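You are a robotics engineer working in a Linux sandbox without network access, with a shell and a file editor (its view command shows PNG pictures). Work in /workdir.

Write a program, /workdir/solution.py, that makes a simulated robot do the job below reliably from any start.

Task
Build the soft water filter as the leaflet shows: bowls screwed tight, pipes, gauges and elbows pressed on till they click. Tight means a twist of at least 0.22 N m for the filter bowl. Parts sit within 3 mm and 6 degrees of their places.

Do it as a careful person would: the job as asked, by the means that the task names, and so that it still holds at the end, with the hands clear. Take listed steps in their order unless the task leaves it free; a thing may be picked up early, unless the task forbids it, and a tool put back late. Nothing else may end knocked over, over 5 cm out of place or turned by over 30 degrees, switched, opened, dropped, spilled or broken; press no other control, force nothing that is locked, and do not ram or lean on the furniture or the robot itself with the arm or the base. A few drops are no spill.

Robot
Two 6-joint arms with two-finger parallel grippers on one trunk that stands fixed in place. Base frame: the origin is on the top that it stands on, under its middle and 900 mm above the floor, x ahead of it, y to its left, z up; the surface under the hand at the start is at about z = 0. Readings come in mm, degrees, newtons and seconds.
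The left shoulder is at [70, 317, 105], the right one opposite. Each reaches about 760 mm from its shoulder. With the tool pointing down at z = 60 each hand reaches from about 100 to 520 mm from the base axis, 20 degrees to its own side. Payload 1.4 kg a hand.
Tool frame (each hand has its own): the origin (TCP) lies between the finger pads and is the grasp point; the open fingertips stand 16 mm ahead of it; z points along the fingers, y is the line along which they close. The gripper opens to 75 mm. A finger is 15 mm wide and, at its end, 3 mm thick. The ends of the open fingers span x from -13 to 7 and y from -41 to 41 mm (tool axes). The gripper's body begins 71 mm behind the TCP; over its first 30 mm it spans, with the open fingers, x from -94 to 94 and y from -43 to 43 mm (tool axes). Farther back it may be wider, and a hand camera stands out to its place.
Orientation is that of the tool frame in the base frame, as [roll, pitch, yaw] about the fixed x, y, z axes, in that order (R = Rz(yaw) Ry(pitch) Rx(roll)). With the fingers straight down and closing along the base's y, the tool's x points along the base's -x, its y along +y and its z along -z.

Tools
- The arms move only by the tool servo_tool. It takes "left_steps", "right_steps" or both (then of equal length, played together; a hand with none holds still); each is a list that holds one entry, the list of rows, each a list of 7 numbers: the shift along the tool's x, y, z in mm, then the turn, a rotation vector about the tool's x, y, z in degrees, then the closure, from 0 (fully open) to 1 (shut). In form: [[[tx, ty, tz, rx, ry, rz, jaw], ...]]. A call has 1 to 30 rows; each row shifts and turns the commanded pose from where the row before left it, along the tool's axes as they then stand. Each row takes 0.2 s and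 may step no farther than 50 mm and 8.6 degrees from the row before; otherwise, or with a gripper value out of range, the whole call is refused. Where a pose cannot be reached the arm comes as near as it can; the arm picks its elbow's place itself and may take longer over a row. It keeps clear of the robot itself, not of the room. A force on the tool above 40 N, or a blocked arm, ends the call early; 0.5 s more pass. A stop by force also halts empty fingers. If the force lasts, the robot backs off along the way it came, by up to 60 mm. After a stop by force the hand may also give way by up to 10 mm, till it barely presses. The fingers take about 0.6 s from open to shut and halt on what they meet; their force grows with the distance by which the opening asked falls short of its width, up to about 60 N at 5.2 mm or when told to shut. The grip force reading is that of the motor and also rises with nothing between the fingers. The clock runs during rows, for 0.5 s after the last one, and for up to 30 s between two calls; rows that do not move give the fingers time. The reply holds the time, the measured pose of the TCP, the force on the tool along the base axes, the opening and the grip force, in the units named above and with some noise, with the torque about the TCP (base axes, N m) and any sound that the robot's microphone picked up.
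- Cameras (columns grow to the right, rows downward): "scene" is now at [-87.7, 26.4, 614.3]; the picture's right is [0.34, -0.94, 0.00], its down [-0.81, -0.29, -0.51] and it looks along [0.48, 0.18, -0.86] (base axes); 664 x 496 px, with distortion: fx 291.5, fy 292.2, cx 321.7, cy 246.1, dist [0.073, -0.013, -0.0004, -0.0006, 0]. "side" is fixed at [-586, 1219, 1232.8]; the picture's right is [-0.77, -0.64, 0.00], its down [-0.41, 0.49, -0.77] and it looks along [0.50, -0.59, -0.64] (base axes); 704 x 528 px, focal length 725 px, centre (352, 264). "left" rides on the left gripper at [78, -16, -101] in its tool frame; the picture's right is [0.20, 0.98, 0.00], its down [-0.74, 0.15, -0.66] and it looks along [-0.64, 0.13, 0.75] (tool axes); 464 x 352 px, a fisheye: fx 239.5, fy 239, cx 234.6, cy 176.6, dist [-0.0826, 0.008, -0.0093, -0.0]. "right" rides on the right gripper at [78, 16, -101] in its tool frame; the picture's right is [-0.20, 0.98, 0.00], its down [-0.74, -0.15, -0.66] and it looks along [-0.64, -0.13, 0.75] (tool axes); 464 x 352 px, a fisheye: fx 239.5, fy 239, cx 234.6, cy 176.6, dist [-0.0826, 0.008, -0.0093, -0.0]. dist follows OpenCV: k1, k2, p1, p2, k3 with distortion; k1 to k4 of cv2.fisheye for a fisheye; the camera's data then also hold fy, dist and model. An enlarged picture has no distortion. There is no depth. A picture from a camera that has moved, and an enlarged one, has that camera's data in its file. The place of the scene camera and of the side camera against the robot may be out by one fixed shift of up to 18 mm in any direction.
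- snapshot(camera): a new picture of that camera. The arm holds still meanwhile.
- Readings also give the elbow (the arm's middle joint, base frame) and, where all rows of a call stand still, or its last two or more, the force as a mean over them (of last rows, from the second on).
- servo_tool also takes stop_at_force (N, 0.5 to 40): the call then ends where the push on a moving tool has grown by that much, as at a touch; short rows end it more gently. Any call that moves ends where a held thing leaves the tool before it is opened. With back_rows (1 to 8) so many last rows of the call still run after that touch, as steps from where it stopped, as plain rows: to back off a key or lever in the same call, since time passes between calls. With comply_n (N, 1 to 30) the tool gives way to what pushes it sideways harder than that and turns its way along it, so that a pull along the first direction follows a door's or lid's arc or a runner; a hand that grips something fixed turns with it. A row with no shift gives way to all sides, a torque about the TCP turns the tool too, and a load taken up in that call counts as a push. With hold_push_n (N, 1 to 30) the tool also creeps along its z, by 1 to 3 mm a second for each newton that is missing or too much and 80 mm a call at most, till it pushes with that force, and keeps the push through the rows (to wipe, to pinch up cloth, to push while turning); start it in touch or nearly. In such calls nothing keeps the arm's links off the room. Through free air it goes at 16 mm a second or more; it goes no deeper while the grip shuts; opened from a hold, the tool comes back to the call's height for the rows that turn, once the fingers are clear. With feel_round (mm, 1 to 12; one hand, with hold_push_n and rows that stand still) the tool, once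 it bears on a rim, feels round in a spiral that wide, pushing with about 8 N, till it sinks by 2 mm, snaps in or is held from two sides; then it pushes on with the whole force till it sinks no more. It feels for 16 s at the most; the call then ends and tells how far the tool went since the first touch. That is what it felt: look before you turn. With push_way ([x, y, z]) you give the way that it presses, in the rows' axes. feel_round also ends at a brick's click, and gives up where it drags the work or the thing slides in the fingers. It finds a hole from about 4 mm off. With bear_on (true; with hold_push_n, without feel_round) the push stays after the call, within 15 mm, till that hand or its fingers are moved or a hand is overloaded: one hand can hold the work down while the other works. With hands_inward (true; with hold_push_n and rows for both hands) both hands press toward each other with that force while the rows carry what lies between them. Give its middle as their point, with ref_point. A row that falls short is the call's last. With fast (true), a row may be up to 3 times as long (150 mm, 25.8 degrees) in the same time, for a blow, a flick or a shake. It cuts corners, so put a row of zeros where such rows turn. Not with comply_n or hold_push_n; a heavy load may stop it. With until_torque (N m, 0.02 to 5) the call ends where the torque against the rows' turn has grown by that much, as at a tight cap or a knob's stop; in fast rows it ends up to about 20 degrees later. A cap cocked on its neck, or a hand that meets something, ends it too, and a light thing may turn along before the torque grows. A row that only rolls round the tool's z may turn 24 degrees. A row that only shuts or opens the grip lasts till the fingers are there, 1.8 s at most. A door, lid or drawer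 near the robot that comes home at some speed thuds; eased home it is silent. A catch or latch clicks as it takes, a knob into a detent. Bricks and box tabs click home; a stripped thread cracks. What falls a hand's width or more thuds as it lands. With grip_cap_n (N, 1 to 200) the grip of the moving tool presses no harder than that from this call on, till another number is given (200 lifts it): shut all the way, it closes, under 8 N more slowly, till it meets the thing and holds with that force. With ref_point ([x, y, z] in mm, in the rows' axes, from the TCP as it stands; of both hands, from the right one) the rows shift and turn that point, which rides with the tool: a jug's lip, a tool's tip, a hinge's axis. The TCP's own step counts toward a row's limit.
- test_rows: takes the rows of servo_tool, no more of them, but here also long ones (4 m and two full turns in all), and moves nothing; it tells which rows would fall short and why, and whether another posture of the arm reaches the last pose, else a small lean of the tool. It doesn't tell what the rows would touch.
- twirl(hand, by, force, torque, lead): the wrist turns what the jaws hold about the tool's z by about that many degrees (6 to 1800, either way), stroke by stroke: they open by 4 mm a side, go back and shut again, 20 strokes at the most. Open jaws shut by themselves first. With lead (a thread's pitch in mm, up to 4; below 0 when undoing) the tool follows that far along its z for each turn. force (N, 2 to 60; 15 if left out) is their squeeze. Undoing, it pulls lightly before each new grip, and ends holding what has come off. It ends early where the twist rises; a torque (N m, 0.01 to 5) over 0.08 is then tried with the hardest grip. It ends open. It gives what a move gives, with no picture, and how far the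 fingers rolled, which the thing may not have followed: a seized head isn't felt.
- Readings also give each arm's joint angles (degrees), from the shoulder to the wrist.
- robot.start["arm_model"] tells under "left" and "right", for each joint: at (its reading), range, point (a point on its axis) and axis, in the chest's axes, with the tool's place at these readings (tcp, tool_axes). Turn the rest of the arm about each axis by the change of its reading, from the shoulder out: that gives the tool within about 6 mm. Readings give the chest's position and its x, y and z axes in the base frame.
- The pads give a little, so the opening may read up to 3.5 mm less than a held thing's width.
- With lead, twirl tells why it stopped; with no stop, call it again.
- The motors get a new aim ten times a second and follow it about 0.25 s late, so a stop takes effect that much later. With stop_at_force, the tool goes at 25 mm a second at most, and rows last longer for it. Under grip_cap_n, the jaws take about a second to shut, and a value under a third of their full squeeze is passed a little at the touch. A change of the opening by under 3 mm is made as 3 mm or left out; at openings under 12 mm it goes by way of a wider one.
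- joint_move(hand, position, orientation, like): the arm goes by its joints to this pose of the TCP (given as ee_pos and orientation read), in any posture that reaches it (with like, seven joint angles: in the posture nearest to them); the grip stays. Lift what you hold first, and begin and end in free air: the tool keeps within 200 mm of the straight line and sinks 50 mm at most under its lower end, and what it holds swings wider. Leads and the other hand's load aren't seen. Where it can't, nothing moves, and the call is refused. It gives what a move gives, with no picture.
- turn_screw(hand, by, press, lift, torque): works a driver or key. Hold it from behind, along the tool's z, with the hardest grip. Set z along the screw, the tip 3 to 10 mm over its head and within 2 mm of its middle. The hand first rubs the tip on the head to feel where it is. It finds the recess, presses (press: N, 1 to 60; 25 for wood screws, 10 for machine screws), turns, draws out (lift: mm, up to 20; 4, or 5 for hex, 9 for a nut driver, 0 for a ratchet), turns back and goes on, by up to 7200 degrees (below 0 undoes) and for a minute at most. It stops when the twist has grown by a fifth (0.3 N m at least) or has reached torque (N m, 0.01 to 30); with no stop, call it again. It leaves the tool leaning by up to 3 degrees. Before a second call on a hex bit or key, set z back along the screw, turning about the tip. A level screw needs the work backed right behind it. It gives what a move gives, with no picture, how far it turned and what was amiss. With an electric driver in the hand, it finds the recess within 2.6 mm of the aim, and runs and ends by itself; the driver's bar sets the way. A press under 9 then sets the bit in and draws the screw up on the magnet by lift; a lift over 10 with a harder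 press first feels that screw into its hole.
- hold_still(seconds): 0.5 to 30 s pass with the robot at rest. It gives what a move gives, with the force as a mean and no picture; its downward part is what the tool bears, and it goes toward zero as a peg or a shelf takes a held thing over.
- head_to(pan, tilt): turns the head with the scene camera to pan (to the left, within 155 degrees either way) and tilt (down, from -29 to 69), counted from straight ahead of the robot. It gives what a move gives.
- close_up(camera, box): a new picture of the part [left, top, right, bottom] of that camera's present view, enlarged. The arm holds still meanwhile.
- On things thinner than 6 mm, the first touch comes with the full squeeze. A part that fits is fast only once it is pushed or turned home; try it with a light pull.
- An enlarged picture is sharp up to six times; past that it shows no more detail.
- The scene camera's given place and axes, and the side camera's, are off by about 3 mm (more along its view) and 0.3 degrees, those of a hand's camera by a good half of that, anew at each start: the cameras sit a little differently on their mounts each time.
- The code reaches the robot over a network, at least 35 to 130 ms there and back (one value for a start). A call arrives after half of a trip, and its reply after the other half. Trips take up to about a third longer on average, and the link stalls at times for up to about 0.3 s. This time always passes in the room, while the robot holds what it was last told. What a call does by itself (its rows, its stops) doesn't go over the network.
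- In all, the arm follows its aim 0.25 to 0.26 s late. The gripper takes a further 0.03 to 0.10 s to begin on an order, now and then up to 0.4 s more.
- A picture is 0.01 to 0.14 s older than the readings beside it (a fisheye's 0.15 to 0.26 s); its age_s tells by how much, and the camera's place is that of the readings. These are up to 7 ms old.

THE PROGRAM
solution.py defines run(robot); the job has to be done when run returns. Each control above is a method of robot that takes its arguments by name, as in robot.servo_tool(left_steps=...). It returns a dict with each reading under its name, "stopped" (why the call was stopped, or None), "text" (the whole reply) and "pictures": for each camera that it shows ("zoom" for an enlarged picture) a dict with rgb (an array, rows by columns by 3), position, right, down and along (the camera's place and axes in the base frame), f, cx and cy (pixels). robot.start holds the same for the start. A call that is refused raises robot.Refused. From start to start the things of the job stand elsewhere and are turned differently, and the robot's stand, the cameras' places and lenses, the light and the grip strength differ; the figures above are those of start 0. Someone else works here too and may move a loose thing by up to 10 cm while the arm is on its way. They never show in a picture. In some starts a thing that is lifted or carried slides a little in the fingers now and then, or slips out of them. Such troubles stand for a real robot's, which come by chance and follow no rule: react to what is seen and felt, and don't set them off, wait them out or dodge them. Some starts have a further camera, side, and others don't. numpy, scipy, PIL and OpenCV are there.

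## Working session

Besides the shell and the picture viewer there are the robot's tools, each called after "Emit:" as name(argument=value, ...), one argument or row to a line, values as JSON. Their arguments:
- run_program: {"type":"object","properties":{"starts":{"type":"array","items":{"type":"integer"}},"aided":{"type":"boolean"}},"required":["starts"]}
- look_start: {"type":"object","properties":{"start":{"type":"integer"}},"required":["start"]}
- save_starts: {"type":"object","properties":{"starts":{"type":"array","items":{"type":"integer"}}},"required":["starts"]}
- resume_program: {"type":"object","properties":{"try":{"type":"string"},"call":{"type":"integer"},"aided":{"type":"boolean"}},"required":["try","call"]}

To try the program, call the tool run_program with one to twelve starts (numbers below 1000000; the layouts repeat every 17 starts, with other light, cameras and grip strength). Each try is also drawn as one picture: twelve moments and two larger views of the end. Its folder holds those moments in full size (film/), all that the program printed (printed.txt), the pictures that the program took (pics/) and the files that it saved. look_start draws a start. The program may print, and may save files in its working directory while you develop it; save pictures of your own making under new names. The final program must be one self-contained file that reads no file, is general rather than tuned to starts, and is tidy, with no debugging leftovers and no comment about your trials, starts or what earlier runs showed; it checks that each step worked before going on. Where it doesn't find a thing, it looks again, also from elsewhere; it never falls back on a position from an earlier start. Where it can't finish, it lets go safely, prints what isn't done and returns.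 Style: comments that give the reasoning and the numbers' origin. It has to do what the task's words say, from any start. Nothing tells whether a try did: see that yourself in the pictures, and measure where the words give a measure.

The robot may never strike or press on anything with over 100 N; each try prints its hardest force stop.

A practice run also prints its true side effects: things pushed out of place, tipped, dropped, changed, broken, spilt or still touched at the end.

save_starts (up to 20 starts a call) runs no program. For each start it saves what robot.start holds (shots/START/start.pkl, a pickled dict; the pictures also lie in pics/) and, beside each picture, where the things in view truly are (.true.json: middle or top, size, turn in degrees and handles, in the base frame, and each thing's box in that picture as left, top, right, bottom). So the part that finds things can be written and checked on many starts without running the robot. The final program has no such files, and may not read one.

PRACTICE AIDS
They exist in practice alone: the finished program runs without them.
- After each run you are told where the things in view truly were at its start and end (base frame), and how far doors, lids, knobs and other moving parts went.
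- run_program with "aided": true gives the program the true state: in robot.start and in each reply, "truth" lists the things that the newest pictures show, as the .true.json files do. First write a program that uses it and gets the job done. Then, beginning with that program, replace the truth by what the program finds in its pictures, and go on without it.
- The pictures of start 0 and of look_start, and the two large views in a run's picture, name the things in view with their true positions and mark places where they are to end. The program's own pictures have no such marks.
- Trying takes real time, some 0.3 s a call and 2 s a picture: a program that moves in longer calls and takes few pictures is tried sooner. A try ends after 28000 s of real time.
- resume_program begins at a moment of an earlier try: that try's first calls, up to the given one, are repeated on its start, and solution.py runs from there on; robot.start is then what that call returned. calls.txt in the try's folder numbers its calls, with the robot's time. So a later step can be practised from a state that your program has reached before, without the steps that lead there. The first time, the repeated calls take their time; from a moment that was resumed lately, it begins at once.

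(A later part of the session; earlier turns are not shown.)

View /workdir/m.png

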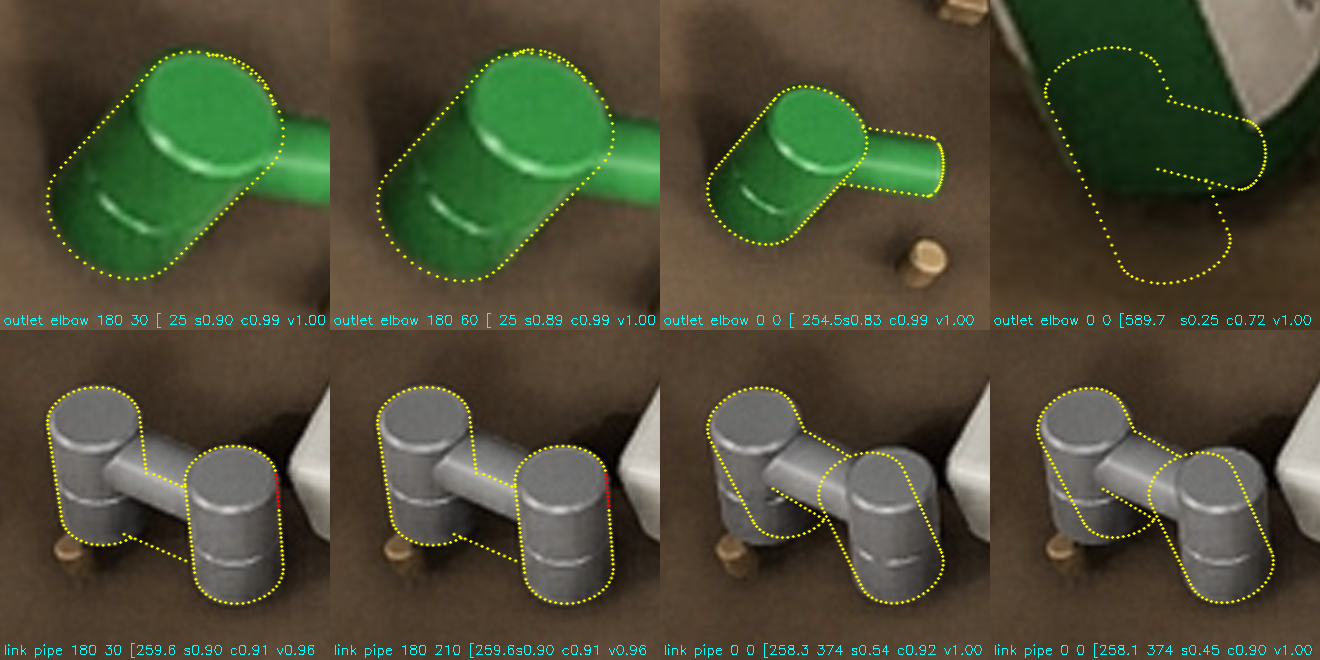

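```bash
cd /workdir; wc -l dev/src/*.py; cat dev/b.sh; cat dev/e8.py; cat dev/e11.py
```

```text
    94 dev/src/a_head.py
   304 dev/src/b_shapes.py
   282 dev/src/c_vision.py
   340 dev/src/d_arm.py
   347 dev/src/e_bench.py
   205 dev/src/f_plan.py
   633 dev/src/g_steps.py
  2205 total
#!/bin/bash
cd /workdir/dev; cat src/*.py wrap.py $1 > ../solution.py; python3 -m py_compile ../solution.py
Builder.ATTEMPTS=4
# drops every part once, about 110 mm into its carry
Builder.ATTEMPTS=6
DROP=[None]; DONE=set(); RNG=[None]
_send=Arm.send
def send(s,rows,lag,**o):
    hit=False
    if DROP[0] is not None and s.part:
        rows=[list(r) for r in rows]
        for r in rows:
            DROP[0]-=np.linalg.norm(r[:3])
            if DROP[0]<0: r[6]=max(0,1-(s.grip.width+12)/75); hit=True
    _send(s,rows,lag,**o)
    if hit: DROP[0]=None; trace('DROPPED',s.part.kind); raise Trouble('dropped')
Arm.send=send
_carry=Builder.carry
def carry(s,seat):
    if not isinstance(seat,Spot) and seat.name not in DONE and WHICH(seat):
        DONE.add(seat.name); DROP[0]=RNG[0].uniform(70,150)
    _carry(s,seat); DROP[0]=None
Builder.carry=carry
WHICH=lambda seat: True
def main(R):
    RNG[0]=np.random.default_rng(int(R.start['pictures']['scene']['rgb'].sum()))
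    B=Builder(R); B.prepare()
    for seat in B.bench.seats:
        checkpoint(B,seat.name); B.work_on(seat)
        if not seat.done: B.withdraw(); checkpoint(B,'failed '+seat.name)
    B.withdraw(); print('undone',[s.name for s in B.bench.seats if not s.done])
```

```bash
cd /workdir; cat dev/src/a_head.py dev/src/b_shapes.py
```

```text
"""Builds the soft water filter in the order of its leaflet.

Lengths are in mm, angles in degrees, forces in N and torques in N m.
"""
import itertools
import re

import cv2
import numpy as np
from scipy.spatial import ConvexHull

# ---------------------------------------------------------------------------
# Poses (4 x 4 matrices)
# ---------------------------------------------------------------------------

X_AXIS, Y_AXIS, UP = np.eye(3)
RAD = np.pi / 180


def turn(vector):
    """The rotation matrix of a rotation vector."""
    return cv2.Rodrigues(np.asarray(vector, float) * RAD)[0]


def angle_vector(rotation):
    """The rotation vector of a rotation matrix."""
    return cv2.Rodrigues(np.ascontiguousarray(rotation))[0].ravel() / RAD


def pose(place=(0, 0, 0), rotation=None):
    result = np.eye(4)
    result[:3, 3] = place
    if rotation is not None:
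        result[:3, :3] = rotation
    return result


def inverse(frame):
    return pose(-frame[:3, :3].T @ frame[:3, 3], frame[:3, :3].T)


def apply(frame, points):
    return np.asarray(points, float) @ frame[:3, :3].T + frame[:3, 3]


def nudged(frame, step):
    """The frame shifted by step[:3] and turned about its origin by step[3:], in outer axes."""
    return pose(frame[:3, 3] + step[:3], turn(step[3:]) @ frame[:3, :3])


def difference(frame, start):
    """The step that nudges start into frame."""
    return np.r_[frame[:3, 3] - start[:3, 3], angle_vector(frame[:3, :3] @ start[:3, :3].T)]


def raised(frame, height):
    return pose(frame[:3, 3] + height * UP, frame[:3, :3])


def unit(vectors):
    return vectors / (np.linalg.norm(vectors, axis=-1, keepdims=True) + 1e-12)


def heading(vector):
    return np.arctan2(vector[1], vector[0]) / RAD


def tilt(frame):
    """The angle between the frame's z and the vertical."""
    return np.arccos(np.clip(frame[2, 2], -1, 1)) / RAD


def facing(frame):
    """The turn about the vertical that gives y the heading of the frame's y."""
    return turn((heading(frame[:3, 1]) - 90) * UP)


def spun(frame, angle):
    """The frame turned about its own z."""
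    return frame @ pose(rotation=turn(angle * UP))


def lever(arm):
    """Carries a step of a rigid body from one point to another that lies `arm` away."""
    result = np.eye(6)
    result[:3, 3:] = np.cross(np.eye(3), arm).T * RAD
    return result


def spread(shift, height, lean, spin):
    """The covariance of a pose: sideways, upward, tilt and turn about the vertical."""
    return np.diag(np.square([shift, shift, height, lean, lean, spin], dtype=float))


# ---------------------------------------------------------------------------
# Shapes. Sizes were measured on enlarged pictures of the kit and the gripper.
# ---------------------------------------------------------------------------

class Solid:
    """A convex body, for telling what is hidden and what is in the way."""

    def __init__(self, points):
        self.points = np.asarray(points, float)
        self.hull = ConvexHull(self.points)
        planes = np.unique(self.hull.equations.round(4), axis=0)
        self.normals, self.offsets = planes[:, :3].T, planes[:, 3]

    def skin(self, spacing=5.0):
        """Points along the body's edges."""
        ends = self.points[self.hull.simplices[:, [[0, 1], [1, 2], [2, 0]]].reshape(-1, 2)]
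        points = np.vstack([np.linspace(a, b, int(np.linalg.norm(b - a) / spacing) + 2) for a, b in ends])
        return points[np.unique((points // spacing), axis=0, return_index=True)[1]]

    def distance(self, points):
        """Never more than the true distance; negative inside."""
        return (points @ self.normals + self.offsets).max(-1)

    def hides(self, eye, points, margin):
        """Which lines of sight pass through the body, grown by the margin."""
        near = eye @ self.normals + self.offsets - margin
        fall = near - (points @ self.normals + self.offsets - margin)
        fall[np.abs(fall) < 1e-9] = 1e-9
        crossing = near / fall
        enters = np.where(fall > 0, crossing, 0).max(-1)
        return enters < np.where(fall < 0, crossing, 1).min(-1).clip(max=1)


def circle(count):
    angles = np.linspace(0, 2 * np.pi, count, endpoint=False)
    return np.c_[np.cos(angles), np.sin(angles), 0 * angles]


def box(x, y, z):
    return Solid(list(itertools.product(x, y, z)))


def drum(profile, frame=np.eye(4)):
    """The convex body that (radius, height) pairs sweep about the frame's z."""
    return Solid(apply(frame, np.vstack([r * circle(20) + z * UP for r, z in profile])))


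def edges(points, along, outward, colour):
    """Edge samples, one a row: place, direction, the side away from `colour`, its number."""
    rows = np.empty((len(points), 10))
    rows[:, :3], rows[:, 3:6], rows[:, 6:9] = points, along, outward
    rows[:, 9] = list(COLOURS).index(colour)
    return rows


class Lathe:
    """A turned surface. The profile runs up its outside as (radius, height, colour from here on).

    A change of colour shows as an edge inside the outline.
    """

    def __init__(self, profile, frame=np.eye(4), count=48, closed=False):
        self.frame, self.count, self.closed = frame, count, closed
        self.corners = np.array([corner[:2] for corner in profile], float)
        self.colours = [corner[2] for corner in profile]
        runs = np.roll(self.corners, -1, 0) - self.corners
        self.lengths, self.runs = np.linalg.norm(runs, axis=1), unit(runs)
        self.faces = len(profile) - (not closed)

    def solid(self):
        return drum([corner for corner in self.corners if corner[0]], self.frame)

    def outline(self, eye):
        """The edges seen from the eye, before asking what hides them."""
        eye = apply(inverse(self.frame), eye)
        radial, rows = circle(self.count), []
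        around = np.cross(UP, radial)
        for i in range(self.faces):
            (r, z), (dr, dz), colour = self.corners[i], self.runs[i], self.colours[i]
            if dz > 0.3 and self.lengths[i] > 2:
                # Where the line of sight grazes this cone.
                cosine = (r + dr * (eye[2] - z) / dz) / (np.hypot(*eye[:2]) + 1e-9)
                count = int(np.clip(self.lengths[i] * self.count / 60, 2, 20))
                runs = (np.arange(count)[:, None] + 0.5) * self.lengths[i] / count
                for side in (-1, 1) if abs(cosine) < 1 else ():
                    angle = heading(eye) * RAD + side * np.arccos(cosine)
                    out = np.array([np.cos(angle), np.sin(angle), 0])
                    along = dr * out + dz * UP
                    rows.append(edges(r * out + z * UP + runs * along, along, out, colour))
            if r == 0 or not (i or self.closed):
                continue
            # The rim between this face and the one before it.
            (br, bz), before = self.runs[i - 1], self.colours[i - 1]
            points = r * radial + z * UP
            lower, upper = bz * radial - br * UP, dz * radial - dr * UP
            sees_lower = ((eye - points) * lower).sum(1) > 0
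            sees_upper = ((eye - points) * upper).sum(1) > 0
            convex = br * dz - bz * dr > 1e-6
            onward = (br + dr) * radial + (bz + dz) * UP
            for chosen, outward, inside in (
                    (sees_lower & ~sees_upper & convex, lower + upper, before),
                    (sees_upper & ~sees_lower & convex, lower + upper, colour),
                    (sees_lower & sees_upper & (before != colour), -onward, colour)):
                rows.append(edges(points[chosen], around[chosen], outward[chosen], inside))
        rows = np.vstack(rows)
        rows[:, :9] = (rows[:, :9].reshape(-1, 3) @ self.frame[:3, :3].T).reshape(-1, 9)
        rows[:, :3] += self.frame[:3, 3]
        return rows


class Shape:
    """A part: its origin is the middle of its mouth, with z up when it is fitted.

    core: points that show the part's colour from wherever they are seen.
    period: the turn about z after which it looks the same, 0 if it is round.
    leans: the turns about y at which it may come to rest if it falls over.
    """

    def __init__(self, colour, lathes, solids, core, period=0, leans=(90,), opaque=True):
        self.lathes, self.solids, self.period, self.leans, self.opaque = lathes, solids, period, leans, opaque
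        self.look = self.fallen_look = colour, core
        self.skin = np.vstack([solid.skin() for solid in solids])
        self.corners = np.vstack([solid.points for solid in solids])
        self.height = self.corners[:, 2].max()
        self.middle = self.height / 2 * UP
        self.radius = np.linalg.norm(self.corners - self.middle, axis=1).max()

    def rest(self, lean):
        """Its pose when it is turned about y and touches z = 0, with its middle over the origin."""
        rotation = turn(lean * Y_AXIS)
        return pose(-np.r_[rotation[:2] @ self.middle, (self.corners @ rotation[2]).min()], rotation)

    def outline(self, eye):
        rows = np.vstack([lathe.outline(eye) for lathe in self.lathes])
        for solid in self.solids if self.opaque else ():
            rows = rows[~solid.hides(eye, rows[:, :3], -0.25)]
        return rows


def tube(radius, low, high, chamfer, colour):
    """The profile of a chamfered cylinder."""
    return [(0, low, colour), (radius - chamfer, low, colour), (radius, low + chamfer, colour),
            (radius, high - chamfer, colour), (radius - chamfer, high, colour), (0, high, colour)]


def body(profile, frame=np.eye(4)):
    return drum([corner[:2] for corner in profile if corner[0]], frame)


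def hoops(radius, heights, count=6):
    return np.vstack([radius * circle(count) + z * UP for z in heights])


def make_ring():
    section = (26.75, 2.5) + 2.58 * (circle(8) @ turn(22.5 * UP))[:, :2]
    lathe = Lathe([(*corner, "red") for corner in section], count=64, closed=True)
    return Shape("red", [lathe], [drum([(29, 0), (29, 5)])], hoops(26.7, [2.5], 24), leans=(), opaque=False)


def make_cartridge(colour):
    foot, head = tube(18.95, 0, 5, 1, colour), tube(18.95, 70, 75, 1, colour)
    side = [(18.4, 5, colour), (18.4, 70, colour)]
    return Shape(colour, [Lathe(foot[:4]), Lathe(side), Lathe(head[2:])],
                 [body(tube(18.5, 0, 75, 0.8, colour))], hoops(14, [4, 26, 49, 71]))


def make_bowl():
    collar = [(0, 0, "navy"), (27.9, 0, "navy"), (28.3, 0.4, "navy"), (28.3, 11.5, "navy")]
    glass = [(27.5, 11.5, "glass"), (27.5, 79, "glass")]
    cap = [(0, 79.2, "navy"), (28, 79.2, "navy"), (28, 88, "navy"), (24, 92, "navy"), (0, 92, "navy")]
    return Shape("navy", [Lathe(collar), Lathe(glass), Lathe(cap)],
                 [body(collar), body(glass), body(cap)], np.vstack([hoops(23, [86], 12), hoops(10, [86])]))


def make_gauge():
    socket, case = tube(8.9, 0, 16, 0.6, "brass"), tube(16.9, 20, 36, 1.5, "steel")
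    case.insert(5, (14.85, 36, "white"))
    gauge = Shape("white", [Lathe(socket[:4]), Lathe(case)], [drum([(9, 0), (9, 20)]), body(case)],
                  np.vstack([hoops(11, [36], 12), hoops(5, [36])]), leans=(69, 90, 180))
    gauge.fallen_look = "brass", hoops(5, [3, 8])  # the dial may face away
    return gauge


def make_post(height, colour, y=0):
    """An upright of a pipe."""
    profile = [(0, 0), (8.45, 0), (8.95, 0.5), (8.95, height - 1), (7.95, height), (0, height)]
    return Lathe([(*corner, colour) for corner in profile], pose(y * Y_AXIS))


def make_link():
    bar = Lathe(tube(6.95, -8, 8, 0, "grey")[2:4], pose((0, 0, 23), turn((-90, 0, 0))))
    lathes = [make_post(32, "grey", -16), make_post(32, "grey", 16), bar]
    core = np.vstack([hoops(6, [4, 16, 28], 4) + y * Y_AXIS for y in (-16, 16)] + [hoops(4, [23], 4)])
    return Shape("grey", lathes, [lathe.solid() for lathe in lathes], core, period=180, leans=(90, 180))


def make_elbow(colour):
    """The spout points along y."""
    spout = Lathe(tube(5.5, 7, 24, 0.6, colour)[2:], pose((0, 0, 25), turn((-90, 0, 0))))
    lathes = [make_post(34, colour), spout]
    core = np.vstack([hoops(6, [4, 16, 30], 4)] + [hoops(2, [25], 3) + y * Y_AXIS for y in (15, 20)])
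    return Shape(colour, lathes, [lathe.solid() for lathe in lathes], core, period=360, leans=(90, -90, 180))


class BlockShape:
    """The origin is the middle of the top; x points to the necks and y to the inlet."""

    THICKNESS, FILLET = 30, 5.2
    NECKS = [np.array([32., y, 0]) for y in (90, 0, -90)]  # sediment, carbon, resin
    NECK_HEIGHT, SPIGOT_HEIGHT = 13, 22
    NIPPLES = [np.array([-46., y, 0]) for y in (140, 98, 60, 28, -28, -60, -98, -140)]
    NIPPLE_HEIGHT = 13.6

    def __init__(self):
        nipple = [(3.9, 0, "brass"), (3.9, self.NIPPLE_HEIGHT - 1.4, "brass"),
                  (2.5, self.NIPPLE_HEIGHT, "brass"), (0, self.NIPPLE_HEIGHT, "brass")]
        self.lathes = [Lathe([(5, 0, "white")] + nipple, pose(at), 20) for at in self.NIPPLES]
        self.slab = box((-70, 70), (-160, 160), (-self.THICKNESS, 0))
        self.studs = [body(nipple, pose(at)) for at in self.NIPPLES]
        for at in self.NECKS:
            self.studs += [drum([(23.2, 0), (23.2, self.NECK_HEIGHT)], pose(at)),
                           drum([(5, 0), (5, self.SPIGOT_HEIGHT)], pose(at))]
        self.skin = np.vstack([solid.skin() for solid in [self.slab] + self.studs])
        # For hiding, the slab is lower, so that it doesn't hide what lies on it.
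        self.solids = [box((-70, 70), (-160, 160), (-self.THICKNESS, -4))] + self.studs
        self.core = np.array(list(itertools.product((-60, -28, 60), range(-148, 149, 37), [0])), float)
        rows, radial = [], circle(24)
        for neck in self.NECKS:
            label = np.array([-7.8, neck[1], 0])
            for side in (-1, 1):
                rows.append(edges(label + side * 5.45 * X_AXIS + np.outer(range(-24, 25, 4), Y_AXIS),
                                  Y_AXIS, -side * X_AXIS, "white"))
                rows.append(edges(label + side * 25.9 * Y_AXIS + np.outer(range(-4, 5, 2), X_AXIS),
                                  X_AXIS, -side * Y_AXIS, "white"))
            rows.append(edges(neck + 20.35 * radial + self.NECK_HEIGHT * UP,
                              np.cross(UP, radial), -radial, "white"))
        self.marks = np.vstack(rows)

    def outline(self, eye):
        rows = [self.marks] + [lathe.outline(eye) for lathe in self.lathes]
        for out, along, half, length in ((X_AXIS, Y_AXIS, 70, 150), (Y_AXIS, X_AXIS, 160, 60)):
            for outward in (out, -out):
                # The line of sight grazes the rounded edge, unless it sees the side below.
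                axis = outward * (half - self.FILLET) - self.FILLET * UP
                normal = unit(np.cross(along, axis - eye))
                normal *= np.sign(normal @ outward)
                if normal[2] > 0.05:
                    runs = np.outer(range(-length, length + 1, 6), along)
                    rows.append(edges(axis + self.FILLET * normal + runs, along, normal, "white"))
        rows = np.vstack(rows)
        for solid in self.studs:
            rows = rows[~solid.hides(eye, rows[:, :3], -0.25)]
        return rows


# A ring comes on a rack of two short bars, which stick out from under it.
RACK_HEIGHT = 7
RACK = np.vstack([box((side * 19, side * 33), (-4, 4), (0, RACK_HEIGHT)).skin(3) for side in (1, -1)])


class Fingertips:
    """The outline of the open fingers as their own camera sees them, in tool axes."""

    def __init__(self):
        back, rows = np.arange(1.5, 24, 1.5), []  # distances from the tip
        for mirror in np.array([(1, 1, 1), (1, -1, 1)]):
            inner = np.c_[-3 - 1.05 * back + 0.009 * back ** 2, 37.5 + 0 * back, 16 - back]
            outer = np.c_[7.5 + 0 * back, 39.87 + 0.18 * back, 16 - back]
            tip = np.array([(7, y, 15.7) for y in (38.2, 38.5, 38.8, 39.1)])
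            rows += [edges(inner * mirror, (1, 0, 1), (-1, 0, 1), "black"),
                     edges(outer * mirror, mirror * (0, -0.18, 1), mirror * Y_AXIS, "black"),
                     edges(tip * mirror, Y_AXIS, UP, "black")]
        self.rows = np.vstack(rows)

    def outline(self, _eye):
        return self.rows


# A finger's cross-sections: (z, x of its back, x of its front, its thickness), in tool axes.
FINGER = [(16, -3, 7, 3), (-4, -23, 8, 7), (-24, -42, 9, 14), (-44, -70, 10, 23), (-62, -94, 11, 28)]
FINGER_SOLIDS = [Solid([(x, y, z) for z, back, front, thickness in pair
                        for x in (back, front) for y in (0, thickness)])
                 for pair in zip(FINGER, FINGER[1:])]
# The palm, the wrist's barrel, and the camera on its stalk, which stands to either side.
BODY_SOLIDS = [box((-94, 12), (-45, 45), (-100, -60)), box((-78, -10), (-34, 34), (-240, -100)),
               box((-10, 70), (-24, 24), (-135, -105)), box((62, 96), (-32, 32), (-126, -88))]
# The camera's line of sight to the grasp point, ending short of what is held.
SIGHT = Solid([(78, y, -101) for y in (-16, 16)] + [(x, y, -20) for x in (12, 40) for y in (-22, 22)])


def finger_frames(tool, opening):
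    return [tool @ pose((0, side * opening / 2, 0), np.diag([1., side, 1])) for side in (1, -1)]


def hand_solids(tool, opening):
    """The gripper as (pose, solids) pairs."""
    return [(frame, FINGER_SOLIDS) for frame in finger_frames(tool, opening)] + [(tool, BODY_SOLIDS)]


def finger_solids(tool, opening):
    """What the hand's own camera sees of the gripper."""
    return hand_solids(tool, opening)[:2] + [(tool, BODY_SOLIDS[:1])]
```

```bash
cd /workdir; cat dev/src/c_vision.py
```

```text
# ---------------------------------------------------------------------------
# Vision: fitting a shape's outline to pictures
# ---------------------------------------------------------------------------

# Colours once the block is balanced to grey: the middle and half the range of log(R/G),
# the same of log(B/G), and the least and the most brightness (0 to 255).
COLOURS = {
    "red": (1.0, 0.3, -0.3, 0.2, 25, 255),
    "orange": (0.53, 0.15, -0.76, 0.28, 45, 255),
    "brass": (0.38, 0.2, -0.6, 0.35, 20, 255),
    "green": (-0.7, 0.35, -0.64, 0.25, 25, 255),
    "blue": (-0.52, 0.35, 0.57, 0.2, 35, 255),
    "navy": (-0.33, 0.22, 0.33, 0.15, 12, 110),
    "glass": (0, 0.2, 0, 0.25, 30, 190),
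    "white": (0.02, 0.07, -0.03, 0.09, 110, 255),
    "grey": (0, 0.05, 0.02, 0.07, 40, 160),
    "black": (0.02, 0.12, -0.01, 0.12, 0, 45),
    "board": (0.2, 0.13, -0.22, 0.17, 15, 170),
    "steel": (0.12, 0.2, -0.15, 0.25, 35, 255),
}


def likeness(rgb, colour):
    """How well pixels match a colour, from 0 to 1."""
    red, red_range, blue, blue_range, least, most = COLOURS[colour]
    logs = np.log(np.maximum(rgb, 0) + 8)  # the 8 calms the noise of dark pixels
    level = np.log(np.maximum(rgb, 0).mean(-1) + 8)
    dim = np.maximum(np.log(least + 8) - level, level - np.log(most + 8)).clip(min=0)
    off = (((logs[..., 0] - logs[..., 1] - red) / red_range) ** 2
           + ((logs[..., 2] - logs[..., 1] - blue) / blue_range) ** 2 + (dim / 0.15) ** 2)
    return 1 / (1 + (off / 2) ** 2)


def sample(image, pixels):
    """Reads an image at a two-dimensional array of pixel positions."""
    pixels = pixels.astype(np.float32)
    return cv2.remap(image, pixels[..., 0], pixels[..., 1], cv2.INTER_LINEAR,
                     borderMode=cv2.BORDER_REPLICATE)


def camera_pose(picture):
    """The camera's pose as the robot reports it (its axes come rounded)."""
    left, _, right = np.linalg.svd(np.array([picture[k] for k in ("right", "down", "along")]).T)
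    return pose(picture["position"], left @ right)


class View:
    """A picture together with the best estimate of its camera's pose."""

    def __init__(self, picture, frame, balance=1.0):
        self.picture, self.frame, self.balance = picture, frame, balance
        self.image = cv2.GaussianBlur((picture["rgb"] * balance).astype(np.float32), (0, 0), 0.8)
        self.size = np.array(self.image.shape[1::-1])

    def project(self, points):
        data = self.picture
        x, y, z = np.moveaxis(apply(inverse(self.frame), points), -1, 0)
        if data.get("model") == "fisheye":
            radius = np.hypot(x, y) + 1e-9
            angle = np.arctan2(radius, z).clip(max=1.35)  # the polynomial folds back further out
            scale = angle * np.polyval([*data["dist"][::-1], 1], angle ** 2) / radius
            x, y = x * scale, y * scale
        else:
            x, y = x / np.maximum(z, 1), y / np.maximum(z, 1)
            if "dist" in data:
                k1, k2, p1, p2, k3 = data["dist"]
                square = np.minimum(x * x + y * y, 3)
                scale = 1 + square * (k1 + square * (k2 + square * k3))
                x, y = (x * scale + 2 * p1 * x * y + p2 * (square + 2 * x * x),
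                        y * scale + 2 * p2 * x * y + p1 * (square + 2 * y * y))
        pixels = np.stack([data["f"] * x + data["cx"], data.get("fy", data["f"]) * y + data["cy"]], -1)
        return pixels - 0.5  # the camera's data count from the first pixel's corner

    def shows(self, points, border=4):
        pixels = self.project(points)
        ahead = unit(points - self.frame[:3, 3]) @ self.frame[:3, 2]
        # The fisheye's image circle ends 60 degrees off its axis.
        return ((pixels > border) & (pixels < self.size - border)).all(-1) & (ahead > 0.52)


def hidden(eye, points, bodies, margin=1.5):
    """Which points lie behind any of the (pose, solids) pairs."""
    result = np.zeros(len(points), bool)
    for frame, solids in bodies:
        back = np.linalg.inv(frame)
        local_eye, local = apply(back, eye), apply(back, points)
        for solid in solids:
            result |= solid.hides(local_eye, local, margin)
    return result


class Outline:
    """A shape's visible edge samples in one view, and how they move with its pose."""

    def __init__(self, view, frame, rows):
        rows = rows[view.shows(apply(frame, rows[:, :3]))]
        self.view, self.rows, self.colours = view, rows, rows[:, 9].astype(int)
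        points = apply(frame, rows[:, :3])
        self.pixels = view.project(points)
        slope = np.stack([view.project(points + 0.1 * axis) - self.pixels for axis in np.eye(3)], -1) * 10
        along = np.einsum("nij,nj->ni", slope, rows[:, 3:6] @ frame[:3, :3].T)
        outward = np.einsum("nij,nj->ni", slope, rows[:, 6:9] @ frame[:3, :3].T)
        normals = unit(along[:, ::-1] * (-1, 1))
        self.normals = normals * np.sign((normals * outward).sum(1, keepdims=True))
        self.scale = np.linalg.norm(slope, axis=(1, 2)) / np.sqrt(2)  # pixels per mm
        self.motion = np.concatenate([slope, np.cross((points - frame[:3, 3])[:, None], slope) * RAD], -1)

    def match(self, rgb):
        """The likeness of readings (one row a sample) to each sample's own colour."""
        result = np.zeros(rgb.shape[:-1])
        for number in np.unique(self.colours):
            chosen = self.colours == number
            result[chosen] = likeness(rgb[chosen], list(COLOURS)[number])
        return result

    def rough_step(self, covariance):
        """The step within the covariance that best lays the outline over edges of its colours.

        Each sample scores a grid of shifts once; thousands of poses then cost one look-up each.
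        """
        view, half = self.view, 16
        drift = np.sqrt(np.einsum("nij,jk,nik->n", self.motion, covariance, self.motion) / 2)
        cell = max(1.0, 3 * np.median(drift) / half)
        image = cv2.GaussianBlur(view.image, (0, 0), 0.6 * cell)
        grid = np.stack(np.meshgrid(*[np.arange(-half, half + 1)] * 2, indexing="ij"), -1).reshape(-1, 2)
        keep = slice(None, None, len(self.pixels) // 250 + 1)
        part = self.subset(keep)
        places = part.pixels[:, None] + cell * grid
        across = max(2, 1.5 * cell) * part.normals[:, None]
        inner, outer = sample(image, places - across), sample(image, places + across)
        contrast = np.linalg.norm(inner - outer, axis=-1)
        inside, outside = part.match(inner), part.match(outer)
        scores = contrast / (contrast + 25) * (0.3 + 0.7 * inside) + 0.5 * (inside - outside)
        root, random = np.linalg.cholesky(covariance), np.random.default_rng(0)
        motion = part.motion @ root / cell
        tries, rows = random.normal(0, 1.3, (3000, 6)), np.arange(len(scores))
        for width in (0.5, 0.3, 0.2, 0.1, 0.05):
            cells = np.rint(np.tensordot(tries, motion, (1, 2))).astype(int).clip(-half, half) + half
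            merit = scores[rows, cells[..., 0] * (2 * half + 1) + cells[..., 1]].mean(1)
            best = tries[np.argsort(0.004 * (tries ** 2).sum(1) - merit)[:15]]
            tries = np.vstack([best, np.repeat(best, 60, 0) + random.normal(0, width, (900, 6))])
        return root @ best[0]

    def subset(self, chosen):
        part = object.__new__(Outline)
        part.__dict__ = {name: value if name == "view" else value[chosen]
                         for name, value in self.__dict__.items()}
        return part

    def nearest_edges(self, reach):
        """For each sample the best edge within reach (mm): offset (pixels), weight, colour match."""
        reach = np.maximum(reach * self.scale, 1.6)[:, None]
        half = 2 * int(reach.max() + 4)
        offsets = np.arange(-half, half + 1) / 2
        rgb = sample(self.view.image, self.pixels[:, None] + offsets[:, None] * self.normals[:, None])
        contrast = np.linalg.norm(np.roll(rgb, 2, 1) - np.roll(rgb, -2, 1), axis=-1)
        inside = np.roll(self.match(rgb), 5, 1)
        before, after = np.roll(contrast, 1, 1), np.roll(contrast, -1, 1)
        peak = (contrast >= before) & (contrast > after) & (np.abs(offsets) <= reach)
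        # A contrast of 6 levels over two pixels is the least that stands out from the grain.
        merit = peak * (contrast > 6) * contrast / (contrast + 20) * (0.3 + 0.7 * inside)
        best = (np.arange(len(rgb)), (merit * np.exp(-(offsets / reach) ** 2)).argmax(1))
        bend = np.minimum(before - 2 * contrast + after, -1e-6)[best]
        offset = offsets[best[1]] + 0.5 * np.clip((before - after)[best] / (2 * bend), -0.5, 0.5)
        return offset, np.minimum(1, 2 * merit[best]), inside[:, half]


class Fit:
    """A shape's pose in a view, given a guess and its covariance, and the bodies that may hide it.

    frame, covariance: the result. information: what the picture alone tells.
    support: the share of the visible outline that lies on edges; colour: that has its colour;
    seen: the share of the outline that is visible at all.
    """

    def __init__(self, view, shape, guess, covariance, bodies=(), rough=True):
        self.view, self.shape, self.guess, self.bodies = view, shape, guess, bodies
        self.frame, self.covariance, self.information = guess, covariance, np.zeros((6, 6))
        self.support = self.colour = self.seen = self.quality = self.count = 0
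        line = self.outline()
        if not line:
            return
        if rough:
            self.frame = nudged(guess, line.rough_step(covariance))
        for reach in (3, 2, 1.2, 0.8, 0.6):
            line = self.outline()
            if not line:
                return
            offset, weight, colour = line.nearest_edges(reach)
            motion, scale = np.einsum("ni,nij->nj", line.normals, line.motion), line.scale
            # An edge is placed to 0.3 pixels, the model to 0.1 mm. Neighbours err alike, so all
            # the samples together count as no more than 40. Blur can also swell the whole outline,
            # which would pass for nearness: that swelling is a seventh unknown.
            noise = np.hypot(0.3, 0.1 * scale)
            motion = np.c_[motion, 0.5 * noise]
            prior = np.eye(7)
            prior[:6, :6] = np.linalg.inv(covariance)
            trust = weight * min(1, 40 / len(weight)) / noise ** 2
            strayed, step = np.r_[difference(self.frame, guess), 0], np.zeros(7)
            for width in np.array([0.6, 0.4, 0.25, 0.25]) * reach:
                share = trust / (1 + ((offset - motion @ step) / np.maximum(width * scale, noise)) ** 2) ** 2
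                normal = motion.T * share @ motion + prior
                step = np.linalg.solve(normal, motion.T * share @ offset - prior @ strayed)
            self.frame = nudged(self.frame, step[:6])
        self.covariance = np.linalg.inv(normal)[:6, :6]
        self.information = np.linalg.inv(self.covariance) - prior[:6, :6]
        on_edge = (weight > 0.15) & (np.abs(offset - motion @ step) < np.maximum(0.9, 0.35 * scale))
        self.support, self.colour, self.count = on_edge.mean(), colour.mean(), on_edge.sum()
        self.quality = self.support * (0.3 + 0.7 * self.colour) * min(1, self.seen / 0.5)

    def outline(self):
        """The visible outline at the present pose, or None if it is too short to go by."""
        eye = self.view.frame[:3, 3]
        rows = self.shape.outline(apply(inverse(self.frame), eye))
        visible = rows[~hidden(eye, apply(self.frame, rows[:, :3]), self.bodies)]
        line = Outline(self.view, self.frame, visible)
        self.seen = len(line.rows) / len(rows)
        return line if len(line.rows) >= 12 else None


def best_fit(view, shape, guesses, covariance, bodies):
    """The best supported of the fits from several guesses; one that shows little counts less."""
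    return max((Fit(view, shape, guess, covariance, bodies) for guess in guesses),
               key=lambda fit: fit.support * min(1, fit.count / 30))


class Ground:
    """A view laid onto level planes, so that a shape's colour can be sought everywhere at once."""

    def __init__(self, view, low, high, cell=2.0):
        self.view, self.cell, self.pixels, self.layers = view, cell, {}, {}
        self.grid = np.stack(np.meshgrid(np.arange(low[0], high[0], cell), np.arange(low[1], high[1], cell),
                                         [0], indexing="ij"), -1)[:, :, 0]
        self.image = cv2.GaussianBlur(view.image, (0, 0), 0.8)
        self.matches = {}

    def layer(self, height, colour):
        """The likeness to a colour of what is seen in line with each cell."""
        height = 3 * round(height / 3)
        if height not in self.pixels:
            points = self.grid + height * UP
            self.pixels[height] = self.view.project(points).astype(np.float32), self.view.shows(points, 1)
        if colour not in self.matches:
            self.matches[colour] = likeness(self.image, colour).astype(np.float32)
        if (height, colour) not in self.layers:
            pixels, shown = self.pixels[height]
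            self.layers[height, colour] = sample(self.matches[colour], pixels) * shown
        return self.layers[height, colour]

    def spots(self, colour, core, rests, size):
        """Poses at which a shape's core has its colour and the surroundings don't, best first.

        rests: its possible poses at x = y = 0. size: the width of the surroundings.
        """
        best, which = np.zeros(self.grid.shape[:2], np.float32), np.zeros(self.grid.shape[:2], int)
        for number, rest in enumerate(rests):
            score = sum(np.roll(self.layer(z, colour), (-round(x / self.cell), -round(y / self.cell)), (0, 1))
                        for x, y, z in apply(rest, core)) / len(core)
            score = cv2.blur(score, (3, 3)) - 0.8 * cv2.blur(score, (int(size / self.cell),) * 2)
            which[score > best] = number
            best = np.maximum(best, score)
        apart = np.ones((int(size / self.cell / 4) * 2 + 1,) * 2)
        cells = np.argwhere((best == cv2.dilate(best, apart)) & (best > 0.22))
        cells = sorted(map(tuple, cells), key=lambda cell: -best[cell])
        return [pose(self.grid[cell]) @ rests[which[cell]] for cell in cells]


SHAPES = {
    "ring": make_ring(),
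    "sediment cartridge": make_cartridge("white"),
    "carbon cartridge": make_cartridge("black"),
    "resin cartridge": make_cartridge("orange"),
    "bowl": make_bowl(),
    "link pipe": make_link(),
    "gauge": make_gauge(),
    "inlet elbow": make_elbow("blue"),
    "outlet elbow": make_elbow("green"),
}
BLOCK, FINGERTIPS = BlockShape(), Fingertips()
```

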